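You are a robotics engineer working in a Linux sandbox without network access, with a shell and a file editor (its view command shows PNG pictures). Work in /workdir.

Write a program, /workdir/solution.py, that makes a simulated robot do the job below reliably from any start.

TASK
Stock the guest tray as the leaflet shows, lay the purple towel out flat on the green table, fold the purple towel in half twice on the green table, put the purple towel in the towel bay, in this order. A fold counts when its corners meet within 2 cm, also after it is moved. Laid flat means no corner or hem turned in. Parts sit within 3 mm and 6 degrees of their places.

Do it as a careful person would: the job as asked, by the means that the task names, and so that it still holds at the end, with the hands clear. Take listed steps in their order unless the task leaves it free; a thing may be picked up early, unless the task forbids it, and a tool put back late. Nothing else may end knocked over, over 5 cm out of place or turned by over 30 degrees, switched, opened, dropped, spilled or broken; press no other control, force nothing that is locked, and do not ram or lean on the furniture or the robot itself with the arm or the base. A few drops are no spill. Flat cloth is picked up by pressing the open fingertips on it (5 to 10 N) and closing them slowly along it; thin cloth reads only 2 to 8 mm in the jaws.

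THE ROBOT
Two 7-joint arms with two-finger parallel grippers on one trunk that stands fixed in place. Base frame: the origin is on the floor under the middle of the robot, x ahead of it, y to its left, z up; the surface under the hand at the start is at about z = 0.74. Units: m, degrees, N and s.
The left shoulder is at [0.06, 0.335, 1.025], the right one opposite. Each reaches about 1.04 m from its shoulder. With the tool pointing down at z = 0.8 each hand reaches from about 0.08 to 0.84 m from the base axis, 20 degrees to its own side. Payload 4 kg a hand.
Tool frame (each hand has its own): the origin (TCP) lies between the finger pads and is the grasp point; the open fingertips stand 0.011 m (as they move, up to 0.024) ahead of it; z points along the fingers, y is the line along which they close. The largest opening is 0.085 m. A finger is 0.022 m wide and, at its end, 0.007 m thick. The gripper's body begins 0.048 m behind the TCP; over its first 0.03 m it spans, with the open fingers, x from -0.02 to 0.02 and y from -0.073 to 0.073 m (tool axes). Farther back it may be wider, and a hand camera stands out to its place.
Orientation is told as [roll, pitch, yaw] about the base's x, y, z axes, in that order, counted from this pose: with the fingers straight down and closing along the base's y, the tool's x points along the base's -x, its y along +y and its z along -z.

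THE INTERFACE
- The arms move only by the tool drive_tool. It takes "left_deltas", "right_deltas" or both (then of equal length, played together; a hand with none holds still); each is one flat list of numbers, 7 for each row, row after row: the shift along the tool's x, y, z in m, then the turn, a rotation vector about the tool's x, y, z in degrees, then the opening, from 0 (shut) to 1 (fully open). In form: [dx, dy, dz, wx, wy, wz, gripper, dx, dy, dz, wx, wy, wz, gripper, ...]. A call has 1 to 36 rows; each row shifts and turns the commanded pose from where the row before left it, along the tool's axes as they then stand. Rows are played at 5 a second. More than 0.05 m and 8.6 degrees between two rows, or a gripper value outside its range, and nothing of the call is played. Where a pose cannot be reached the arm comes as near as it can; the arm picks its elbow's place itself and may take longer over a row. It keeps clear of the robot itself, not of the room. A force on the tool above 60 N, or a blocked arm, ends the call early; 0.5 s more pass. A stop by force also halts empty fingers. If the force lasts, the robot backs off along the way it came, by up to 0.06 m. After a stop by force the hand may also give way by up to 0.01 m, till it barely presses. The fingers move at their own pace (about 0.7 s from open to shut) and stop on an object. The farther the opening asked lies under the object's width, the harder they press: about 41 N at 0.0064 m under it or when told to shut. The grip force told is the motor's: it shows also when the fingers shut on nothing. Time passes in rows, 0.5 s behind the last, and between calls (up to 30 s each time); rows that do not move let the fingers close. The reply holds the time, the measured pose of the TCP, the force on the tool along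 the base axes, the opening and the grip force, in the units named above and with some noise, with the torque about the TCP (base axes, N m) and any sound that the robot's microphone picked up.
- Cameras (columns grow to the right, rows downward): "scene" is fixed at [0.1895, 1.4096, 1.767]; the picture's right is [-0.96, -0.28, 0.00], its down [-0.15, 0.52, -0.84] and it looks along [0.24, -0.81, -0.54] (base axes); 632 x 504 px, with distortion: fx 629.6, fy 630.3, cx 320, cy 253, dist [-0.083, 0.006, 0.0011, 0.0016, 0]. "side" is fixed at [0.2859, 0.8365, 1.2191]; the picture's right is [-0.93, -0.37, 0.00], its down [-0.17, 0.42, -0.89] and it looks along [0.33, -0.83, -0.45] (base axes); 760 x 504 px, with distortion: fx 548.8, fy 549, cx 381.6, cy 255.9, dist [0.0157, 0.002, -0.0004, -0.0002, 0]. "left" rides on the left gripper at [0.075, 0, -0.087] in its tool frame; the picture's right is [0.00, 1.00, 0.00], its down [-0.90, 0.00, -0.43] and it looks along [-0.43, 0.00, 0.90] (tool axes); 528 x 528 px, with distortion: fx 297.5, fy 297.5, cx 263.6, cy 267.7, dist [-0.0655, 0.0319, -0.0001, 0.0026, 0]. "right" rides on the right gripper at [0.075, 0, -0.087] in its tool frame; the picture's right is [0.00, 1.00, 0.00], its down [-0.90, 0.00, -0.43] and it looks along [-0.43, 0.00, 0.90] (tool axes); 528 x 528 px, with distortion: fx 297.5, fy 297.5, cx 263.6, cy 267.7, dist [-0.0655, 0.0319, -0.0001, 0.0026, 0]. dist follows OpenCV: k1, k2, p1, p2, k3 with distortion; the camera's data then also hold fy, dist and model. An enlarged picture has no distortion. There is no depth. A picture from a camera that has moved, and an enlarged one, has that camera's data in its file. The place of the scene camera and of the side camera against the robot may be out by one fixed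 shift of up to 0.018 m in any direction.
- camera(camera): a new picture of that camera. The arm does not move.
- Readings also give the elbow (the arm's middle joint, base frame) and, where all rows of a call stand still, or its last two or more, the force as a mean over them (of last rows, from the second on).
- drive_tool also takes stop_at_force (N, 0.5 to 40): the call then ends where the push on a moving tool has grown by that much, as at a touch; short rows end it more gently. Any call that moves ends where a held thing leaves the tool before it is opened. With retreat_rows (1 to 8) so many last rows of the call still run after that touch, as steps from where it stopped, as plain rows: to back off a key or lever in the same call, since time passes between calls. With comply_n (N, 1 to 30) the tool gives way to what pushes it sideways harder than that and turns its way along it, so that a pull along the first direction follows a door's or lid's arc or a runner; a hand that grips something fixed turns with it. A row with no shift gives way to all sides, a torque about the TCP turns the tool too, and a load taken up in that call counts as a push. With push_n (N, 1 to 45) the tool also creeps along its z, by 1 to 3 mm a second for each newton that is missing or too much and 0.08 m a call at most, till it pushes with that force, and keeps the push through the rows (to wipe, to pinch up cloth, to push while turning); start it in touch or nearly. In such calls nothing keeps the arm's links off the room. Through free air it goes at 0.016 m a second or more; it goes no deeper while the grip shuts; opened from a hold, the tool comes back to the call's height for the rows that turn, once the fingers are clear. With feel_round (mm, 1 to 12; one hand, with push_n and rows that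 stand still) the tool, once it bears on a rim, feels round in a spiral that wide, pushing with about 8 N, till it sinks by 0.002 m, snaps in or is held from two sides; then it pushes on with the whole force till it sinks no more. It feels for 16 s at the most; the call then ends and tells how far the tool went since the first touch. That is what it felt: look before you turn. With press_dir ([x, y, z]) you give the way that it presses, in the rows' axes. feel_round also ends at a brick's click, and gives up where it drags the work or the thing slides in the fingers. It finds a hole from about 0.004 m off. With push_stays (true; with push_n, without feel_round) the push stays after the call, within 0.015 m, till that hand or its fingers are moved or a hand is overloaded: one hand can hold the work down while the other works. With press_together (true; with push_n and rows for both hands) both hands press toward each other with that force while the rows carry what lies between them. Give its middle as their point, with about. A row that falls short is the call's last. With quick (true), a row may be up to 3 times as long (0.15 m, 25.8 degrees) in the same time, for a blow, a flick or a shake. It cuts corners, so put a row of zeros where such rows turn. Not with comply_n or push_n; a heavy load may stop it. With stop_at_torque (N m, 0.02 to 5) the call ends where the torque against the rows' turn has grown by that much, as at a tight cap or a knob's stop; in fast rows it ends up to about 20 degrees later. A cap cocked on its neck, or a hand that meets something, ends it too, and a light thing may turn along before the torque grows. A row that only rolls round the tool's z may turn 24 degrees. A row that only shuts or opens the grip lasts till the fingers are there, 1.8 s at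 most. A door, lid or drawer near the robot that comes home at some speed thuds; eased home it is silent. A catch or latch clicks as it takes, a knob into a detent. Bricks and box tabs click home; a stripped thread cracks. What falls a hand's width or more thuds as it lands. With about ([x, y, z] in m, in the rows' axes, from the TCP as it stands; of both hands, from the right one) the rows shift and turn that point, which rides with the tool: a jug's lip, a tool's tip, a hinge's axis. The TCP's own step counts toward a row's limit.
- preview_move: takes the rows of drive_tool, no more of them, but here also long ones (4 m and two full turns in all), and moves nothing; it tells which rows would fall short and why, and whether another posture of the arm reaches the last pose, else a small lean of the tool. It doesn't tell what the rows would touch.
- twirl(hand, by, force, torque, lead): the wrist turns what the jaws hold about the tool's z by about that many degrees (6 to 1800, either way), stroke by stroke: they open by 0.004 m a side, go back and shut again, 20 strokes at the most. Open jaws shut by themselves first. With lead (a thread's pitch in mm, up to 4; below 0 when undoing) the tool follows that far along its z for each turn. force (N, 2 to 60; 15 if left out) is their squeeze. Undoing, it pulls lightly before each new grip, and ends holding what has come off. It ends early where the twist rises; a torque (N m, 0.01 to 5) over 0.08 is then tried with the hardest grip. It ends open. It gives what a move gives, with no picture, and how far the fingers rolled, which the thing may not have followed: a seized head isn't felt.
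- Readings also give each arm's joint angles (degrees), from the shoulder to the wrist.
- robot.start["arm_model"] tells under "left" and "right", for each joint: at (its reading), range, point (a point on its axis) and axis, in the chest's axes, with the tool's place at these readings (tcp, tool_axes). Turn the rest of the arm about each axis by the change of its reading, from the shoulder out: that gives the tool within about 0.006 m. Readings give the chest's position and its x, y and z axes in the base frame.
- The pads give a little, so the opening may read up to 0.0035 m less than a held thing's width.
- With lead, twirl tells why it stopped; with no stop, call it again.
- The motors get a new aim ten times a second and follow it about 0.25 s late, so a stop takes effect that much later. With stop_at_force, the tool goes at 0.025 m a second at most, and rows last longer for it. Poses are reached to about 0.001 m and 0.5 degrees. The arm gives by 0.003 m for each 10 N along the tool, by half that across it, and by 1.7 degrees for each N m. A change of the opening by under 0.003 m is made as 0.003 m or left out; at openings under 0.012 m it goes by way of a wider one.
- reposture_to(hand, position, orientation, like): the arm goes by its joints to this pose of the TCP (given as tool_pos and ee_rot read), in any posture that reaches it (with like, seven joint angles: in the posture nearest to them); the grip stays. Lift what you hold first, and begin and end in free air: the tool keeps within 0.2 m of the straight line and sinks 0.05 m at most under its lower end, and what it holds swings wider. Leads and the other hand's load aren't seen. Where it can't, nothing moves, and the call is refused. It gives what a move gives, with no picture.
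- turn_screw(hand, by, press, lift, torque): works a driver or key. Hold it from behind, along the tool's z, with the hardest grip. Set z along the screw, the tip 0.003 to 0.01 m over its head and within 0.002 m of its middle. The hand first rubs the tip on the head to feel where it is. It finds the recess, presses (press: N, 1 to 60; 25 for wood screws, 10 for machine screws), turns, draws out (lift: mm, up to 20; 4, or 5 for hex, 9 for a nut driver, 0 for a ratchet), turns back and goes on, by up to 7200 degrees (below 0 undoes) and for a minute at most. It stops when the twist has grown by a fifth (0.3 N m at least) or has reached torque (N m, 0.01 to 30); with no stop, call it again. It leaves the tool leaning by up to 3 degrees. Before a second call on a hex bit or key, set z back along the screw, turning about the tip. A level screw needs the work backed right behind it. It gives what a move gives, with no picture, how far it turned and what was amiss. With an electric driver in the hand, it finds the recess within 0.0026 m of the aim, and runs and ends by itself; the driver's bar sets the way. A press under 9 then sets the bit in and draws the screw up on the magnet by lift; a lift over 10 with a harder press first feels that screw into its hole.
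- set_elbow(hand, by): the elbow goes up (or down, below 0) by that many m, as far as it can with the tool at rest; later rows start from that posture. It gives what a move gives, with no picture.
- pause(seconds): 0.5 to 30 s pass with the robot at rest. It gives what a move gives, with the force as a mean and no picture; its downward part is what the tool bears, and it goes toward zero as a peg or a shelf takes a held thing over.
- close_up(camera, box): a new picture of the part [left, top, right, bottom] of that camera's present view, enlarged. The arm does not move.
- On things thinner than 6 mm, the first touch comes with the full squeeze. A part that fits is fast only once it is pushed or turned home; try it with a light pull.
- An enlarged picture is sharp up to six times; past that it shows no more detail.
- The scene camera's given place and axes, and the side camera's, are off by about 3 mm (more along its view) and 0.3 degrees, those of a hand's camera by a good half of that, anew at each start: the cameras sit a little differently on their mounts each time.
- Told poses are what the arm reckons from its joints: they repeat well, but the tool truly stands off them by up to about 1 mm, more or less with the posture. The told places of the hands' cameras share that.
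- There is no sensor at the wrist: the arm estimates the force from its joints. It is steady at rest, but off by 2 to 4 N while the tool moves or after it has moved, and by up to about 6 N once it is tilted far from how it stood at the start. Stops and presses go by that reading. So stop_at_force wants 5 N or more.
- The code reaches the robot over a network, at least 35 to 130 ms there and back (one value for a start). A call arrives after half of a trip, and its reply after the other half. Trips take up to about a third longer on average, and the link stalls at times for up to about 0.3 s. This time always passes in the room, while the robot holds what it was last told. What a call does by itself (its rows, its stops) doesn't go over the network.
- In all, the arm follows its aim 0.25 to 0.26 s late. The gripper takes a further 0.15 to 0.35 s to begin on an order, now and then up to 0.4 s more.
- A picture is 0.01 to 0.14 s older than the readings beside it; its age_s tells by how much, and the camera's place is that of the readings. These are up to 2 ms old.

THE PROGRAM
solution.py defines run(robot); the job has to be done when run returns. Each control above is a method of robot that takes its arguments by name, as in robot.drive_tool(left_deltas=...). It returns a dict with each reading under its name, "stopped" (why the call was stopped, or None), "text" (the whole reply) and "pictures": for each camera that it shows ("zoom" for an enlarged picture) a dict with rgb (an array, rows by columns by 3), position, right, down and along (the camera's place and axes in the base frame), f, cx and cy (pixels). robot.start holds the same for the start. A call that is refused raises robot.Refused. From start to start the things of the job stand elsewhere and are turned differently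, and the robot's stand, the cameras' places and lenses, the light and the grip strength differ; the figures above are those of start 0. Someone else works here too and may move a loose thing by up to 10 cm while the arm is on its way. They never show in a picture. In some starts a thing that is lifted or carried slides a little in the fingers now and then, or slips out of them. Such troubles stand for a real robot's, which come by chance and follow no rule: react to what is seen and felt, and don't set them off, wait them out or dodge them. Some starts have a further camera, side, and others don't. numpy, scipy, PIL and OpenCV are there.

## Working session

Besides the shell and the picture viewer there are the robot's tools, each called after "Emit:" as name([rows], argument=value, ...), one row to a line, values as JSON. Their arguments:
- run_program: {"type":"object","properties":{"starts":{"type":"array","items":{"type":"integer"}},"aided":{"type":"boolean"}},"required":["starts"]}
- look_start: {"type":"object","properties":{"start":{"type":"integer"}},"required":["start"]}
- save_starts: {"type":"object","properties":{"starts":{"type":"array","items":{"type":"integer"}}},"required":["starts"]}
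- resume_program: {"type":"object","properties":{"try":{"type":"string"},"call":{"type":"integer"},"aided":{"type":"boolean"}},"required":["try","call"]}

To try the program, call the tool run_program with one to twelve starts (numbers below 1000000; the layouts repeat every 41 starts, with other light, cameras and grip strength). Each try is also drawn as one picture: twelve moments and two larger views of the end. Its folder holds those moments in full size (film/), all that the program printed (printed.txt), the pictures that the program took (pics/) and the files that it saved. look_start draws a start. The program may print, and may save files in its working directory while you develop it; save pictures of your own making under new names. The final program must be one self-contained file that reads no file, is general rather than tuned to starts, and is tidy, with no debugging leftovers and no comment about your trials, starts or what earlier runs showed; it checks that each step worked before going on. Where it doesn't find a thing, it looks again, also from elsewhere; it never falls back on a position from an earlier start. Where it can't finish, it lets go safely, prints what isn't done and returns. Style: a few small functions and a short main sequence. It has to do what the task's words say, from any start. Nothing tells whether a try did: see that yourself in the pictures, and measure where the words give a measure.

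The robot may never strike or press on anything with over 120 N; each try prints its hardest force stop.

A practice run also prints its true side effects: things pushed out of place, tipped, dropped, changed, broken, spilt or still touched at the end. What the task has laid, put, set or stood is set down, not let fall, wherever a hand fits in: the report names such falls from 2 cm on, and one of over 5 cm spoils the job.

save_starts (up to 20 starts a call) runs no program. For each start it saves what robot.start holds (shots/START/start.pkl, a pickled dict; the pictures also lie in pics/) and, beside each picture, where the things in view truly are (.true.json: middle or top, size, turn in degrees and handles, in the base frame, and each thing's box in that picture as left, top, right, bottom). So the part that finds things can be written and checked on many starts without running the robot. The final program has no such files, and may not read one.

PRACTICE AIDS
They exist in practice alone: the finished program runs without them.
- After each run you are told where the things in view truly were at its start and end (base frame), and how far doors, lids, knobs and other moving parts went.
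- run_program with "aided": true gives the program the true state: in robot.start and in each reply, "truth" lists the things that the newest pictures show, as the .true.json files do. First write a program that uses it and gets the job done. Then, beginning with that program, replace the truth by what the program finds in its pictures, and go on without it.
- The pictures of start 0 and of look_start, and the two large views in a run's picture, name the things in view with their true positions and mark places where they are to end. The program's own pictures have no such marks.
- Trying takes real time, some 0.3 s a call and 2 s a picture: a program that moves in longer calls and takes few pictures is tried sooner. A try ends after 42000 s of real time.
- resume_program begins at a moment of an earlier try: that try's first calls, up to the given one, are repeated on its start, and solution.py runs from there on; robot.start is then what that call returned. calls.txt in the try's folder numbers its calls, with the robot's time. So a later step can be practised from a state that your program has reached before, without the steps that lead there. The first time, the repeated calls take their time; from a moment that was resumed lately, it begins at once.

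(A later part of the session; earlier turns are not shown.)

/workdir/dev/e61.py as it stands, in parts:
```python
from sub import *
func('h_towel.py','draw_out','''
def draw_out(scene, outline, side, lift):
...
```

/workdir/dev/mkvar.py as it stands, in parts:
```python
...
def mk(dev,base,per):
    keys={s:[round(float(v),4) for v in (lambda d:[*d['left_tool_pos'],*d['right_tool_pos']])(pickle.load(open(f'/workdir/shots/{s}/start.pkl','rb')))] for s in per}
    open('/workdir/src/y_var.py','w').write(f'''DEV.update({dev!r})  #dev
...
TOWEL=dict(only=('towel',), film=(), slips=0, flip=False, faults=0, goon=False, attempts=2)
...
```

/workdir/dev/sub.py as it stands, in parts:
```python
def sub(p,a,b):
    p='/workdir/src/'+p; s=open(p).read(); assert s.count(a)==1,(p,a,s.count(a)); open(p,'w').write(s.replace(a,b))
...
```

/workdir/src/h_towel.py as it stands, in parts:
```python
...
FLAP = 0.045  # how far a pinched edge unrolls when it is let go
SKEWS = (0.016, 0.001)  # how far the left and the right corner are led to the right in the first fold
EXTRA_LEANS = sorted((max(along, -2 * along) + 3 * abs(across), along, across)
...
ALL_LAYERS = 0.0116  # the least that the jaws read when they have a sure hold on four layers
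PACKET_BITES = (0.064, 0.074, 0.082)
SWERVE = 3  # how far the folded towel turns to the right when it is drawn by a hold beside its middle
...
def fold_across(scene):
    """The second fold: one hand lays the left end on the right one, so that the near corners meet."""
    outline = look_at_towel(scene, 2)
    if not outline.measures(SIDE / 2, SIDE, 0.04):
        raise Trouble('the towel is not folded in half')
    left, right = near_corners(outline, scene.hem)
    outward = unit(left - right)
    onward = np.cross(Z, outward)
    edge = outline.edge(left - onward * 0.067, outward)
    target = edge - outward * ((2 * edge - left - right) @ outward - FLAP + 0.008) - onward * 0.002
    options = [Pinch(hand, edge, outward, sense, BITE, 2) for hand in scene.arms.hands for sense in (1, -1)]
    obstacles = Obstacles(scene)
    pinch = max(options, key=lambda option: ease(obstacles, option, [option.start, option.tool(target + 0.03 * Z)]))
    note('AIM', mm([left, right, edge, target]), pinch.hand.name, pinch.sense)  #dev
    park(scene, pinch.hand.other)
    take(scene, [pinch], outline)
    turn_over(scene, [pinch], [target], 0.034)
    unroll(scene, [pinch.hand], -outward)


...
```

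```bash
cd /workdir && python3 dev/oh.py 2>&1 | tail -50; ls runs | tail -60 | tr '\n' ' '
```

```text
054_start32 054_start38 054_start5 055_start1 055_start16 055_start17 055_start18 055_start19 055_start6 055_start9 056_start335 056_start339 056_start343 056_start352 056_start358 056_start362 056_start364 057_start339 058_start339 059_start339 060_start0 060_start14 060_start2 060_start21 060_start32 060_start38 060_start5 061_start14 062_start14 063_start10 063_start11 063_start15 063_start3 063_start35 063_start40 063_start6 064_start10 064_start15 064_start24 064_start26 064_start35 064_start38 064_start40 065_start15 066_start15 067_start399 067_start413 067_start425 067_start430 067_start438 067_start441 067_start445 068_start15 069_start0 069_start14 069_start2 069_start21 069_start32 069_start38 069_start5 
```

```bash
cd /workdir && (time python3 dev/oh.py 054 055 056 063 064 067) 2>&1 | tail -50; python3 dev/tx.py 063 064 067
```

```text
055_18   overhang near..far [ 5  1  0 -3] w 0.0128 before [6 7 0] change [ 0 -1  7]
055_9    overhang near..far [ 4  1 -1 -4] w 0.0127 before [ 4  3 -3] change [-6 -8  6]
056_335  overhang near..far [ 4  1  0 -2] w 0.0132 before [5 1 0] change [ 0 -1  5]
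054_0    overhang near..far [ 5  1  2 -2] w 0.0128 before [10  6  3] change [-19 -22  -4]
054_21   overhang near..far [ 3  1 -1 -3] w 0.0133 before [7 5 2] change [-15 -15   4]
054_32   overhang near..far [ 3  2  0 -3] w 0.0119 before [3 0 0] change [ 6  5 12]
064_38   overhang near..far [ 4  2  0 -3] w 0.0132 before [ 6  0 -1] change [7 8 9]
067_441  overhang near..far [ 5  2  0 -2] w 0.0129 before [9 6 2] change [-6 -6  5]
054_38   overhang near..far [ 8  3  0 -3] w 0.014  before [10  6  0] change [-7 -8 12]
056_362  overhang near..far [ 7  4 -1 -2] w 0.0124 before [ 5  1 -2] change [-4 -1  6]
063_6    overhang near..far [ 5  4  0 -2] w 0.0125 before [ 6 -1 -1] change [0 2 8]
056_339  overhang near..far [ 5  4  0 -2] w 0.0128 before [ 5  1 -4] change [-29 -28 -30]
054_5    overhang near..far [ 8  4  1 -2] w 0.0124 before [11 13  2] change [-10 -14   4]
055_16   overhang near..far [ 6  4  0 -3] w 0.0132 before [11  9  3] change [-3 -6  4]
067_413  overhang near..far [10  5 -1 -3] w 0.0129 before [10 -2 -2] change [ 1 -6  8]
067_425  overhang near..far [11  5 -2 -3] w 0.0132 before [11  5 -2] change [-15 -11   8]
056_358  overhang near..far [ 7  5  1 -1] w 0.0124 before [10 10  5] change [-1 -7  6]
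055_1    overhang near..far [ 9  5  0 -6] w 0.0131 before [ 8  5 -4] change [ 3 -2  6]
064_10   overhang near..far [ 9  5 -1 -5] w 0.0127 before [ 7 -2 -6] change [ -8 -11   2]
054_14   overhang near..far [12  6  0 -4] w 0.0135 before [9 9 0] change [ -5 -10   8]
064_40   overhang near..far [10  6  0 -3] w 0.0129 before [ 5 11 -2] change [-12 -12   2]
055_19   overhang near..far [ 9  6  0 -3] w 0.0129 before [9 4 0] change [ 2  0 10]
063_11   overhang near..far [13  7  1 -3] w 0.0126 before [12  0 -3] change [-2  1  8]
067_399  overhang near..far [11  7 -2 -4] w 0.0135 before [10 -1 -4] change [-1 -2  9]
056_364  overhang near..far [ 9  7  1 -3] w 0.0128 before [13 11  1] change [-10 -13   4]
064_26   overhang near..far [10  7 -1 -4] w 0.0127 before [11  6 -3] change [-4 -5  6]
063_10   overhang near..far [ 9  8  3 -3] w 0.0137 before [14 10  1] change [-14 -16   0]
055_6    overhang near..far [9 8 6 4] w 0.0125 before [9 3 2] change [-5  0  6]
067_438  overhang near..far [10  8  1 -2] w 0.0123 before [11  5  1] change [-5 -6  6]
064_24   overhang near..far [11  8  0 -3] w 0.0128 before [ 8 -3 -5] change [ -4 -11   1]
063_15   overhang near..far [11  9  4  1] w 0.0127 before [ 7  3 -4] change [ -7 -10   6]
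064_15   overhang near..far [13  9  2 -3] w 0.0101 before [ 9  6 -5] change [193 189 199]
063_35   overhang near..far [14  9  4 -1] w 0.0135 before [18 15  3] change [-6 -5 -6]
063_40   overhang near..far [14 10  3 -2] w 0.0132 before [19 20  1] change [ -6 -10   9]
063_3    overhang near..far [12 10  2 -4] w 0.0127 before [ 8 -2 -6] change [ -5 -11   0]
067_445  overhang near..far [14 10  3 -3] w 0.0099 before [16  9  0] change [ 8  5 13]
054_2    overhang near..far [14 11  3 -1] w 0.0133 before [16 11  0] change [-20 -24  -5]
067_430  overhang near..far [14 11  2 -3] w 0.0104 before [14  8 -2] change [10 12 15]
056_343  overhang near..far [16 11  2 -4] w 0.012  before [19  6  0] change [-20 -24  -5]
055_17   overhang near..far [15 12  7  1] w 0.0136 before [12  5 -5] change [-13 -10  -5]
064_35   overhang near..far [16 13  9  5] w 0.0107 before [21 16  2] change [14 15 22]
056_352  overhang near..far [16 14  5  1] w 0.0131 before [13  6 -4] change [-10  -8  -4]

real	0m11.159s
user	0m9.487s
sys	0m1.554s
063_10  d1 T2 r1  AB,DC   3, 14  -2,  0 | aim  -6, 15 | ABD   6, 14  -2, 11   0,  2 zB 25 [13 15] | bay   9,  0   5, -6   0,  2 zB 26 [ 9  9] 
063_11  d2 T0 l1  AB,DC -16,  0  -2, -4 | aim   1,  7 | ABD  -6, 13   2,  0   1, -4 zB 23 [18 18] | bay  -2, 10   3,  2   0,  5 zB 22 [ 9 10] 
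063_15  d2 T2 r1  AB,DC  -2, 14  -2, -5 | aim  -2, 11 | ABD  -1,  8   3,  3   0, -5 zB 21 [13 13] | bay   2,  1   7, -7   0,  1 zB 19 [10 11] 
063_3   d2 T0 l1  AB,DC  -1,  6   6, -6 | aim   2,  7 | ABD   6,  8   4, -3   8, -7 zB 22 [15 15] | bay   3,  3   5,-14   7, -6 zB 22 [17 17] 
063_35  d2 T2 r1  AB,DC   2,  9  -4,  2 | aim  -4, 12 | ABD   1, 18  -7, 16  -1,  4 zB 20 [17 18] | bay  -1, 12  -6, 10  -1, -3 zB 17 [14 14] 
063_40  d1 T2 r1  AB,DC  -2, 12  -7,  1 | aim  -2, 12 | ABD  -2, 19  -6, 20  -5,  1 zB 18 [20 20] | bay  -1, 13   0,  9  -8, 10 zB 19 [12 12] 
063_6   d2 T0 l1  AB,DC   4,  9   3, -3 | aim  -1,  8 | ABD   8,  6   2, -2   6, -2 zB 24 [10 10] | bay   7,  6   0,  1   4,  7 zB 24 [ 8  9] 
064_10  d2 T0 r1  AB,DC  -6,  9   2, -8 | aim   2,  5 | ABD   6,  8   5, -2   6, -6 zB 22 [14 14] | bay   5, -1   6,-14   1, -4 zB 22 [14 14] 
064_15  d2 T2 r1  AB,DC   0, 16  -5, -6 | aim  -4,  7 | ABD  -1, 10   0,  7  -3, -5 zB 20 [15 15] | bay -36,204 -32,197 -38,194 zB 13 [199 206] 
064_24  d2 T0 l1  AB,DC   1,  7   2, -6 | aim   0,  6 | ABD   6,  8   2, -4   5, -6 zB 21 [14 14] | bay   3,  3   4,-16   2, -5 zB 21 [19 19] 
064_26  d2 T0 r1  AB,DC  -4, 13  -4, -4 | aim  -2, 12 | ABD   1, 11  -1,  7  -2, -3 zB 24 [14 14] | bay   2,  7  -2,  1  -6,  4 zB 22 [ 8  8] 
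064_35  d2 T0 r1  AB,DC   2,  9  -7,  3 | aim  -6, 12 | ABD   2, 21  -5, 17  -3,  3 zB 19 [18 21] | bay   1, 36  -2, 32  -4, 26 zB 13 [32 35] 
064_38  d2 T0 l1  AB,DC   4, 16   1, -2 | aim  -6, 12 | ABD  -3,  6  -3, -1   3, -1 zB 23 [ 9  9] | bay  -5, 14  -7,  7   1,  9 zB 21 [ 9 14] 
064_40  d2 T0 r1  AB,DC  -4, 15  -7, -2 | aim   0,  7 | ABD   0,  6   0, 12  -4, -2 zB 23 [12 14] | bay   6, -6   7,  0  -4,  0 zB 19 [12 12] 
067_399 d2 T2 r1  AB,DC  -2,  7  -3, -5 | aim  -5,  7 | ABD  -1, 11  -5, -1   0, -5 zB 24 [16 16] | bay  -3, 10  -3, -4  -4,  4 zB 24 [13 13] 
067_413 d2 T2 l1  AB,DC   2,  9   1, -3 | aim  -4,  8 | ABD   4, 10   0, -3   4, -3 zB 21 [13 13] | bay   3, 11   0, -9   2,  6 zB 21 [20 20] 
067_425 d2 T3 r1  AB,DC   4, 11   1, -2 | aim  -5,  9 | ABD   4, 12  -2,  5   4, -2 zB 25 [14 14] | bay   6, -4   1, -6  -3,  6 zB 25 [13 13] 
067_430 d2 T0 l1  AB,DC   2, 14   0, -3 | aim  -3, 12 | ABD   1, 14   2,  8   2, -3 zB 20 [17 17] | bay  -4, 24   0, 21  -1, 13 zB 15 [20 24] 
067_438 d1 T0 l1  AB,DC  -8, 15   2,  1 | aim   2, 17 | ABD   7, 11  10,  5   6,  1 zB 20 [11 13] | bay   6,  6  12, -1   4,  8 zB 20 [12 12] 
067_441 d1 T4 l1  AB,DC   1, 13  -1,  3 | aim  -3, 17 | ABD   7, 10   2,  7   2,  3 zB 21 [ 8 12] | bay   9,  3   4,  0   0,  8 zB 21 [10 10] 
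067_445 d2 T1 r1  AB,DC  -4, 11  -2,  0 | aim  -7, 16 | ABD   4, 17   0, 10   1,  1 zB 25 [16 17] | bay   1, 25   6, 16   0, 15 zB 18 [16 25] 
```

```bash
cd /workdir && for d in 067_start445 067_start430 066_start15 068_start15; do echo == $d; grep -A1 -E "TOWEL (look|pinched|let go|stowed|lifted)" runs/$d/log.txt | grep -v '^--' | tail -22 | cut -c1-190; done; grep -h Trouble runs/067*/log.txt runs/063*/log.txt | cut -c1-120
```

```text
== 067_start445
[317 578 1100] TOWEL look [[553, 73], [398, 67], [399, -239], [554, -251]] [155 305 155 323] 0.0488
[317 578 1100]    true [[404, 68, 769], [400, 79, 743], [397, -236, 743], [399, -236, 758]] 0.52 0.769
[322 589 1145] TOWEL pinched [('right', 0.0064, 'G37.4', [-0.8, -0.8, 7.2], array([0.4673, 0.034 , 0.7717]), np.float64(0.0462), [52.2, 53.6, 12.6, 76.2, -3.4, 57.5, -41.7])]
[322 589 1145]    true [[403, 54, 779], [431, 72, 743], [397, -236, 743], [399, -236, 758]] 0.49 0.779
[324 597 1199] TOWEL let go 
[324 597 1199]    true [[393, -254, 749], [397, -247, 765], [397, -237, 743], [396, -238, 749]] 0.27 0.78
[332 608 1215] TOWEL look [[554, -98], [391, -90], [395, -255], [551, -246]] [162 165 156 148] 0.0242
[332 608 1215]    true [[393, -254, 749], [397, -247, 765], [397, -237, 743], [396, -238, 749]] 0.27 0.78
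[337 620 1281] TOWEL pinched [('right', 0.0099, 'G44.0', [-0.9, -2.8, 5.3], array([ 0.4485, -0.1996,  0.7749]), np.float64(0.0614), [-11.8, 41.3, -21.2, 116.9, -16.5, 23.3, 11.3])]
[337 620 1281]    true [[401, -219, 763], [401, -209, 802], [408, -208, 756], [405, -211, 764]] 0.22 0.802
[338 623 1300] TOWEL let go 
[338 623 1300]    true [[392, -247, 747], [393, -241, 764], [399, -231, 743], [395, -233, 749]] 0.27 0.781
[341 627 1305] TOWEL look [[557, -96], [395, -85], [392, -249], [548, -248]] [162 164 156 151] 0.0242
[341 627 1305]    true [[392, -247, 747], [393, -241, 764], [399, -231, 743], [395, -233, 749]] 0.27 0.781
[346 638 1353] TOWEL pinched [('right', 0.0139, 'G41.9', [-3.0, -2.5, 5.1], array([ 0.4488, -0.1847,  0.7747]), np.float64(0.0719), [-9.3, 40.9, -20.9, 117.8, -18.3, 20.9, 8.0])]
[346 638 1353]    true [[400, -199, 754], [396, -198, 780], [401, -190, 749], [400, -193, 756]] 0.22 0.801
[347 642 1384] TOWEL lifted 
[347 642 1384]    true [[401, -107, 886], [398, -103, 911], [401, -96, 876], [401, -100, 886]] 0.11 0.93
[350 653 1505] TOWEL let go 
[350 653 1505]    true [[747, -533, 748], [739, -526, 763], [739, -509, 748], [744, -523, 749]] 0.26 0.784
[352 658 1512] TOWEL stowed [[874, -361], [714, -367], [741, -528], [904, -514]] [160 163 163 155] 0.0256
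[352 658 1512]    true [[747, -533, 748], [739, -526, 763], [739, -509, 748], [744, -523, 749]] 0.26 0.784
== 067_start430
[332 664 1219] TOWEL look [[510, 78], [352, 82], [349, -228], [505, -244]] [158 309 156 322] 0.0483
[332 664 1219]    true [[355, 71, 760], [357, 85, 746], [349, -229, 743], [349, -226, 758]] 0.52 0.763
[337 675 1260] TOWEL pinched [('left', 0.0076, 'G21.8', [-1.7, 1.9, 7.0], array([0.4223, 0.038 , 0.7695]), np.float64(0.0455), [57.2, 44.9, 36.1, 109.6, -56.3, 41.1, 17.1])]
[337 675 1260]    true [[355, 46, 780], [384, 78, 743], [349, -229, 743], [350, -226, 758]] 0.48 0.78
[339 683 1309] TOWEL let go 
[339 683 1309]    true [[348, -244, 749], [347, -238, 760], [349, -230, 743], [347, -227, 748]] 0.27 0.777
[347 690 1322] TOWEL look [[510, -98], [347, -80], [346, -245], [505, -240]] [163 165 159 141] 0.0243
[347 690 1322]    true [[348, -244, 749], [347, -238, 760], [349, -230, 743], [347, -227, 748]] 0.27 0.777
[352 702 1380] TOWEL pinched [('right', 0.0104, 'G36.9', [-0.2, -4.4, 6.5], array([ 0.4032, -0.1912,  0.775 ]), np.float64(0.0612), [-8.7, 37.9, -19.2, 126.0, -29.5, 16.8, 20.5])]
[352 702 1380]    true [[359, -208, 759], [353, -207, 793], [365, -207, 749], [357, -203, 760]] 0.22 0.801
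[353 705 1400] TOWEL let go 
[353 705 1400]    true [[347, -239, 748], [344, -233, 759], [349, -226, 743], [345, -224, 749]] 0.27 0.779
[356 709 1405] TOWEL look [[511, -98], [350, -75], [344, -230], [500, -244]] [162 155 157 145] 0.0244
[356 709 1405]    true [[347, -239, 748], [344, -233, 759], [349, -226, 743], [345, -224, 749]] 0.27 0.779
[361 720 1453] TOWEL pinched [('right', 0.0137, 'G38.7', [-2.1, -2.6, 4.2], array([ 0.4009, -0.1787,  0.7744]), np.float64(0.0717), [-9.0, 38.5, -21.8, 127.0, -29.5, 14.0, 17.3])]
[361 720 1453]    true [[355, -193, 755], [346, -190, 784], [351, -191, 750], [351, -187, 763]] 0.22 0.806
[362 724 1492] TOWEL lifted 
[362 724 1492]    true [[361, -100, 888], [352, -90, 915], [354, -99, 881], [355, -91, 893]] 0.11 0.934
[365 738 1657] TOWEL let go 
[365 738 1657]    true [[422, -581, 748], [421, -576, 760], [434, -560, 748], [427, -571, 751]] 0.26 0.786
[367 744 1665] TOWEL stowed [[532, -460], [417, -577], [525, -694], [631, -603]] [163 159 139 173] 0.024
[367 744 1665]    true [[422, -581, 748], [421, -576, 760], [434, -560, 748], [427, -571, 751]] 0.26 0.786
== 066_start15
[1 156 41] TOWEL pinched0 
[1 156 41]    true [[405, -215, 758], [400, -211, 801], [406, -213, 752], [405, -209, 759]] 0.22 0.801
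[3 160 63] TOWEL let go 
[3 160 63]    true [[399, -253, 747], [395, -249, 758], [399, -241, 743], [398, -239, 748]] 0.27 0.782
[8 170 78] TOWEL look [[558, -110], [397, -94], [394, -245], [553, -256]] [161 151 159 146] 0.0243
[8 170 78]    true [[399, -253, 747], [395, -249, 758], [399, -241, 743], [398, -239, 748]] 0.27 0.782
[14 182 131] TOWEL pinched [('right', 0.0125, 'G39.8', [0.4, -2.8, 5.2], array([ 0.4513, -0.1879,  0.7739]), np.float64(0.0716), [-14.2, 42.9, -27.6, 116.6, -4.1, 21.2, -3.7])]
[14 182 131]    true [[411, -211, 762], [392, -192, 806], [406, -206, 759], [405, -203, 768]] 0.22 0.808
[15 185 162] TOWEL lifted 
[15 185 162]    true [[411, -122, 891], [395, -94, 932], [407, -118, 885], [407, -113, 893]] 0.13 0.935
[19 198 287] TOWEL let go 
[19 198 287]    true [[775, -752, 756], [765, -752, 763], [765, -744, 748], [771, -748, 752]] 0.27 0.793
[21 202 294] TOWEL stowed [[817, -543], [671, -623], [763, -755], [914, -674]] [166 160 171 163] 0.0263
[21 202 294]    true [[775, -752, 756], [765, -752, 763], [765, -744, 748], [771, -748, 752]] 0.27 0.793
== 068_start15
[1 160 41] TOWEL let go 
[1 160 41]    true [[398, -241, 748], [393, -235, 758], [398, -231, 743], [398, -228, 748]] 0.27 0.781
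[6 169 51] TOWEL look [[563, -106], [401, -81], [393, -233], [550, -250]] [163 151 158 145] 0.0241
[6 169 51]    true [[398, -241, 748], [393, -235, 758], [398, -231, 743], [398, -228, 748]] 0.27 0.781
[11 181 85] TOWEL pinched [('right', 0.0113, 'G41.5', [0.6, -3.0, 5.9], array([ 0.4506, -0.1887,  0.7745]), np.float64(0.061), [-11.6, 41.3, -24.0, 118.0, -11.1, 19.6, -0.1])]
[11 181 85]    true [[410, -205, 757], [397, -198, 797], [406, -202, 753], [407, -199, 761]] 0.22 0.799
[12 184 101] TOWEL let go 
[12 184 101]    true [[394, -246, 748], [387, -239, 758], [394, -233, 743], [394, -232, 749]] 0.26 0.776
[15 188 106] TOWEL look [[567, -120], [407, -86], [385, -242], [544, -265]] [163 157 160 146] 0.0243
[15 188 106]    true [[394, -246, 748], [387, -239, 758], [394, -233, 743], [394, -232, 749]] 0.26 0.776
[20 200 140] TOWEL pinched [('right', 0.0139, 'G39.1', [0.7, -3.5, 6.0], array([ 0.4504, -0.1877,  0.7728]), np.float64(0.0724), [-12.3, 41.5, -24.5, 119.7, -14.0, 16.6, -1.1])]
[20 200 140]    true [[407, -197, 754], [394, -194, 778], [399, -194, 749], [402, -191, 761]] 0.22 0.8
[21 203 164] TOWEL lifted 
[21 203 164]    true [[419, -109, 886], [408, -99, 910], [412, -108, 877], [415, -102, 892]] 0.11 0.929
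[24 214 249] TOWEL let go 
[24 214 249]    true [[788, -754, 755], [769, -750, 761], [771, -744, 748], [782, -747, 751]] 0.27 0.787
[26 219 254] TOWEL stowed [[814, -534], [672, -624], [768, -755], [910, -667]] [167 162 166 164] 0.0261
[26 219 254]    true [[788, -754, 755], [769, -750, 761], [771, -744, 748], [782, -747, 751]] 0.27 0.787
[147 314 537] Trouble: Trouble('the toothbrush box would not go into its seat')
[203 422 674] Trouble: Trouble('the toothbrush box would not go into its seat')
[16 44 126] Trouble: Trouble('the cup is no longer where it was')
[61 119 261] Trouble: Trouble('the cup does not sit in its place')
[135 265 462] Trouble: Trouble('the toothbrush box does not sit in its place')
[150 315 538] Trouble: Trouble('the toothbrush box lies otherwise than it seemed')
[331 689 1053] Trouble: Trouble('the right hand fell short')
[50 99 204] Trouble: Trouble('the fingers missed the lid')
[171 351 564] Trouble: Trouble('the tray is no longer where it was')
[199 408 624] Trouble: Trouble('the tray is no longer where it was')
[227 468 689] Trouble: Trouble('the tray is no longer where it was')
[20 38 97] Trouble: Trouble('stopped in row 7 (left hand): the held thing left the tool; the commanded pose is now the m
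[66 140 567] Trouble: Trouble('the towel lies over the wall of the bay')
[80 162 596] Trouble: Trouble('the towel lies over the wall of the bay')
[72 175 662] Trouble: Trouble('the towel lies over the wall of the bay')
[86 198 691] Trouble: Trouble('the towel lies over the wall of the bay')
[72 158 656] Trouble: Trouble('the towel lies over the wall of the bay')
[86 181 686] Trouble: Trouble('the towel lies over the wall of the bay')
[66 137 579] Trouble: Trouble('the towel lies over the wall of the bay')
[80 161 611] Trouble: Trouble('the towel lies over the wall of the bay')
```

```bash
cd /workdir && sed -n 1,60p src/e_scene.py; cat dev/sub.py
```

```text
# ---------------------------------------------------------------- the scene

@dataclass(eq=False)
class Thing:
    name: str
    shape: Shape
    frame: np.ndarray = None  # where it was last seen
    lost: bool = True

    @property
    def middle(self):
        return place(self.frame, self.shape.middle)

    def covers(self, points):
        """Whether points lie within its footprint."""
        if self.frame is None:
            return np.zeros(points.shape[:-1], bool)
        return (abs(place(inverse(self.frame), points)) < self.shape.size / 2)[..., :2].all(-1)


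@dataclass(eq=False)
class Part(Thing):
    seat: tuple = None  # where it belongs, in the tray's frame (mm)
    rim: float = TRAY_TOP  # the height at which it enters its seat (mm)
    pinch: float = 0  # how high above its foot the fingertips end (mm)
    width: float = None  # what the jaws close on, if it is round (mm)
    seated: bool = False
    fell_at: np.ndarray = None  # where it slipped out of the fingers
    missed_at: tuple = ()  # where it seemed to be, but was not to be had

    @property
    def depth(self):
        """How far it goes into its seat."""
        return (self.rim - self.seat[2]) / 1000

    @property
    def deep(self):
        """Whether its seat holds it upright; in a shallow one it can lie cocked."""
        return self.depth > 0.01

    def missed(self, why):
        """Note that it is not to be had where it seemed to be."""
        self.lost, self.missed_at = True, (*self.missed_at, self.middle)
        return Trouble(why)


def parts_in_order():
    """The leaflet's steps."""
    return [Part('cup', CUP, seat=(*CUP_HOLE, 14), pinch=52, width=56),
            Part('lid', LID, seat=(*CUP_HOLE, 83), rim=89, pinch=15.5, width=15),
            *[Part('toothbrush box', BOX, seat=(*slot, 5), pinch=126) for slot in BOX_SLOTS],
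            Part('soap dish', DISH, seat=(*DISH_RECESS, 21), pinch=9),
            Part('soap', SOAP, seat=(*DISH_RECESS, 24), rim=39, pinch=16),
            Part('shampoo', BLUE_BOTTLE, seat=(*BOTTLE_HOLES[0], 5), pinch=50, width=30),
            Part('body wash', PINK_BOTTLE, seat=(*BOTTLE_HOLES[1], 5), pinch=50, width=30)]


def attitudes(shape):
    """(odds, rotations, height of the floor) for the ways in which a part may stand, lie or lean, likeliest first."""
def sub(p,a,b):
    p='/workdir/src/'+p; s=open(p).read(); assert s.count(a)==1,(p,a,s.count(a)); open(p,'w').write(s.replace(a,b))
def func(p,name,new):
    """replace a top-level def (or method when name is indented)"""
    import re
    p='/workdir/src/'+p; s=open(p).read(); ind=len(name)-len(name.lstrip())
    m=re.search(r'^%sdef %s\(.*\n(?:(?:%s.*|\s*)\n)*'%(' '*ind,name.strip(),' '*(ind+1)),s+'\n',re.M); assert m,(p,name)
    body=m.group(0); tail=body[len(body.rstrip('\n')):]
    open(p,'w').write((s[:m.start()]+(new.strip('\n')+tail if new.strip() else '')+s[m.end():]).rstrip('\n')+'\n')
```

```bash
cd /workdir/dev && python3 - <<'E'
from sub import *
sub('h_towel.py','- FLAP + 0.008)','- FLAP + 0.005)')
sub('h_towel.py','SKEWS = (0.016, 0.001)','SKEWS = (0.017, 0.001)')
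sub('h_towel.py','PACKET_BITES = (0.064, 0.074, 0.082)','PACKET_BITES = (0.064, 0.07, 0.078)')
from mkvar import *
mk(dict(TOWEL, only=None, attempts=12), {}, {})
E
cd /workdir && python3 -c "import solution"
```

```text
2157 solution.py
```

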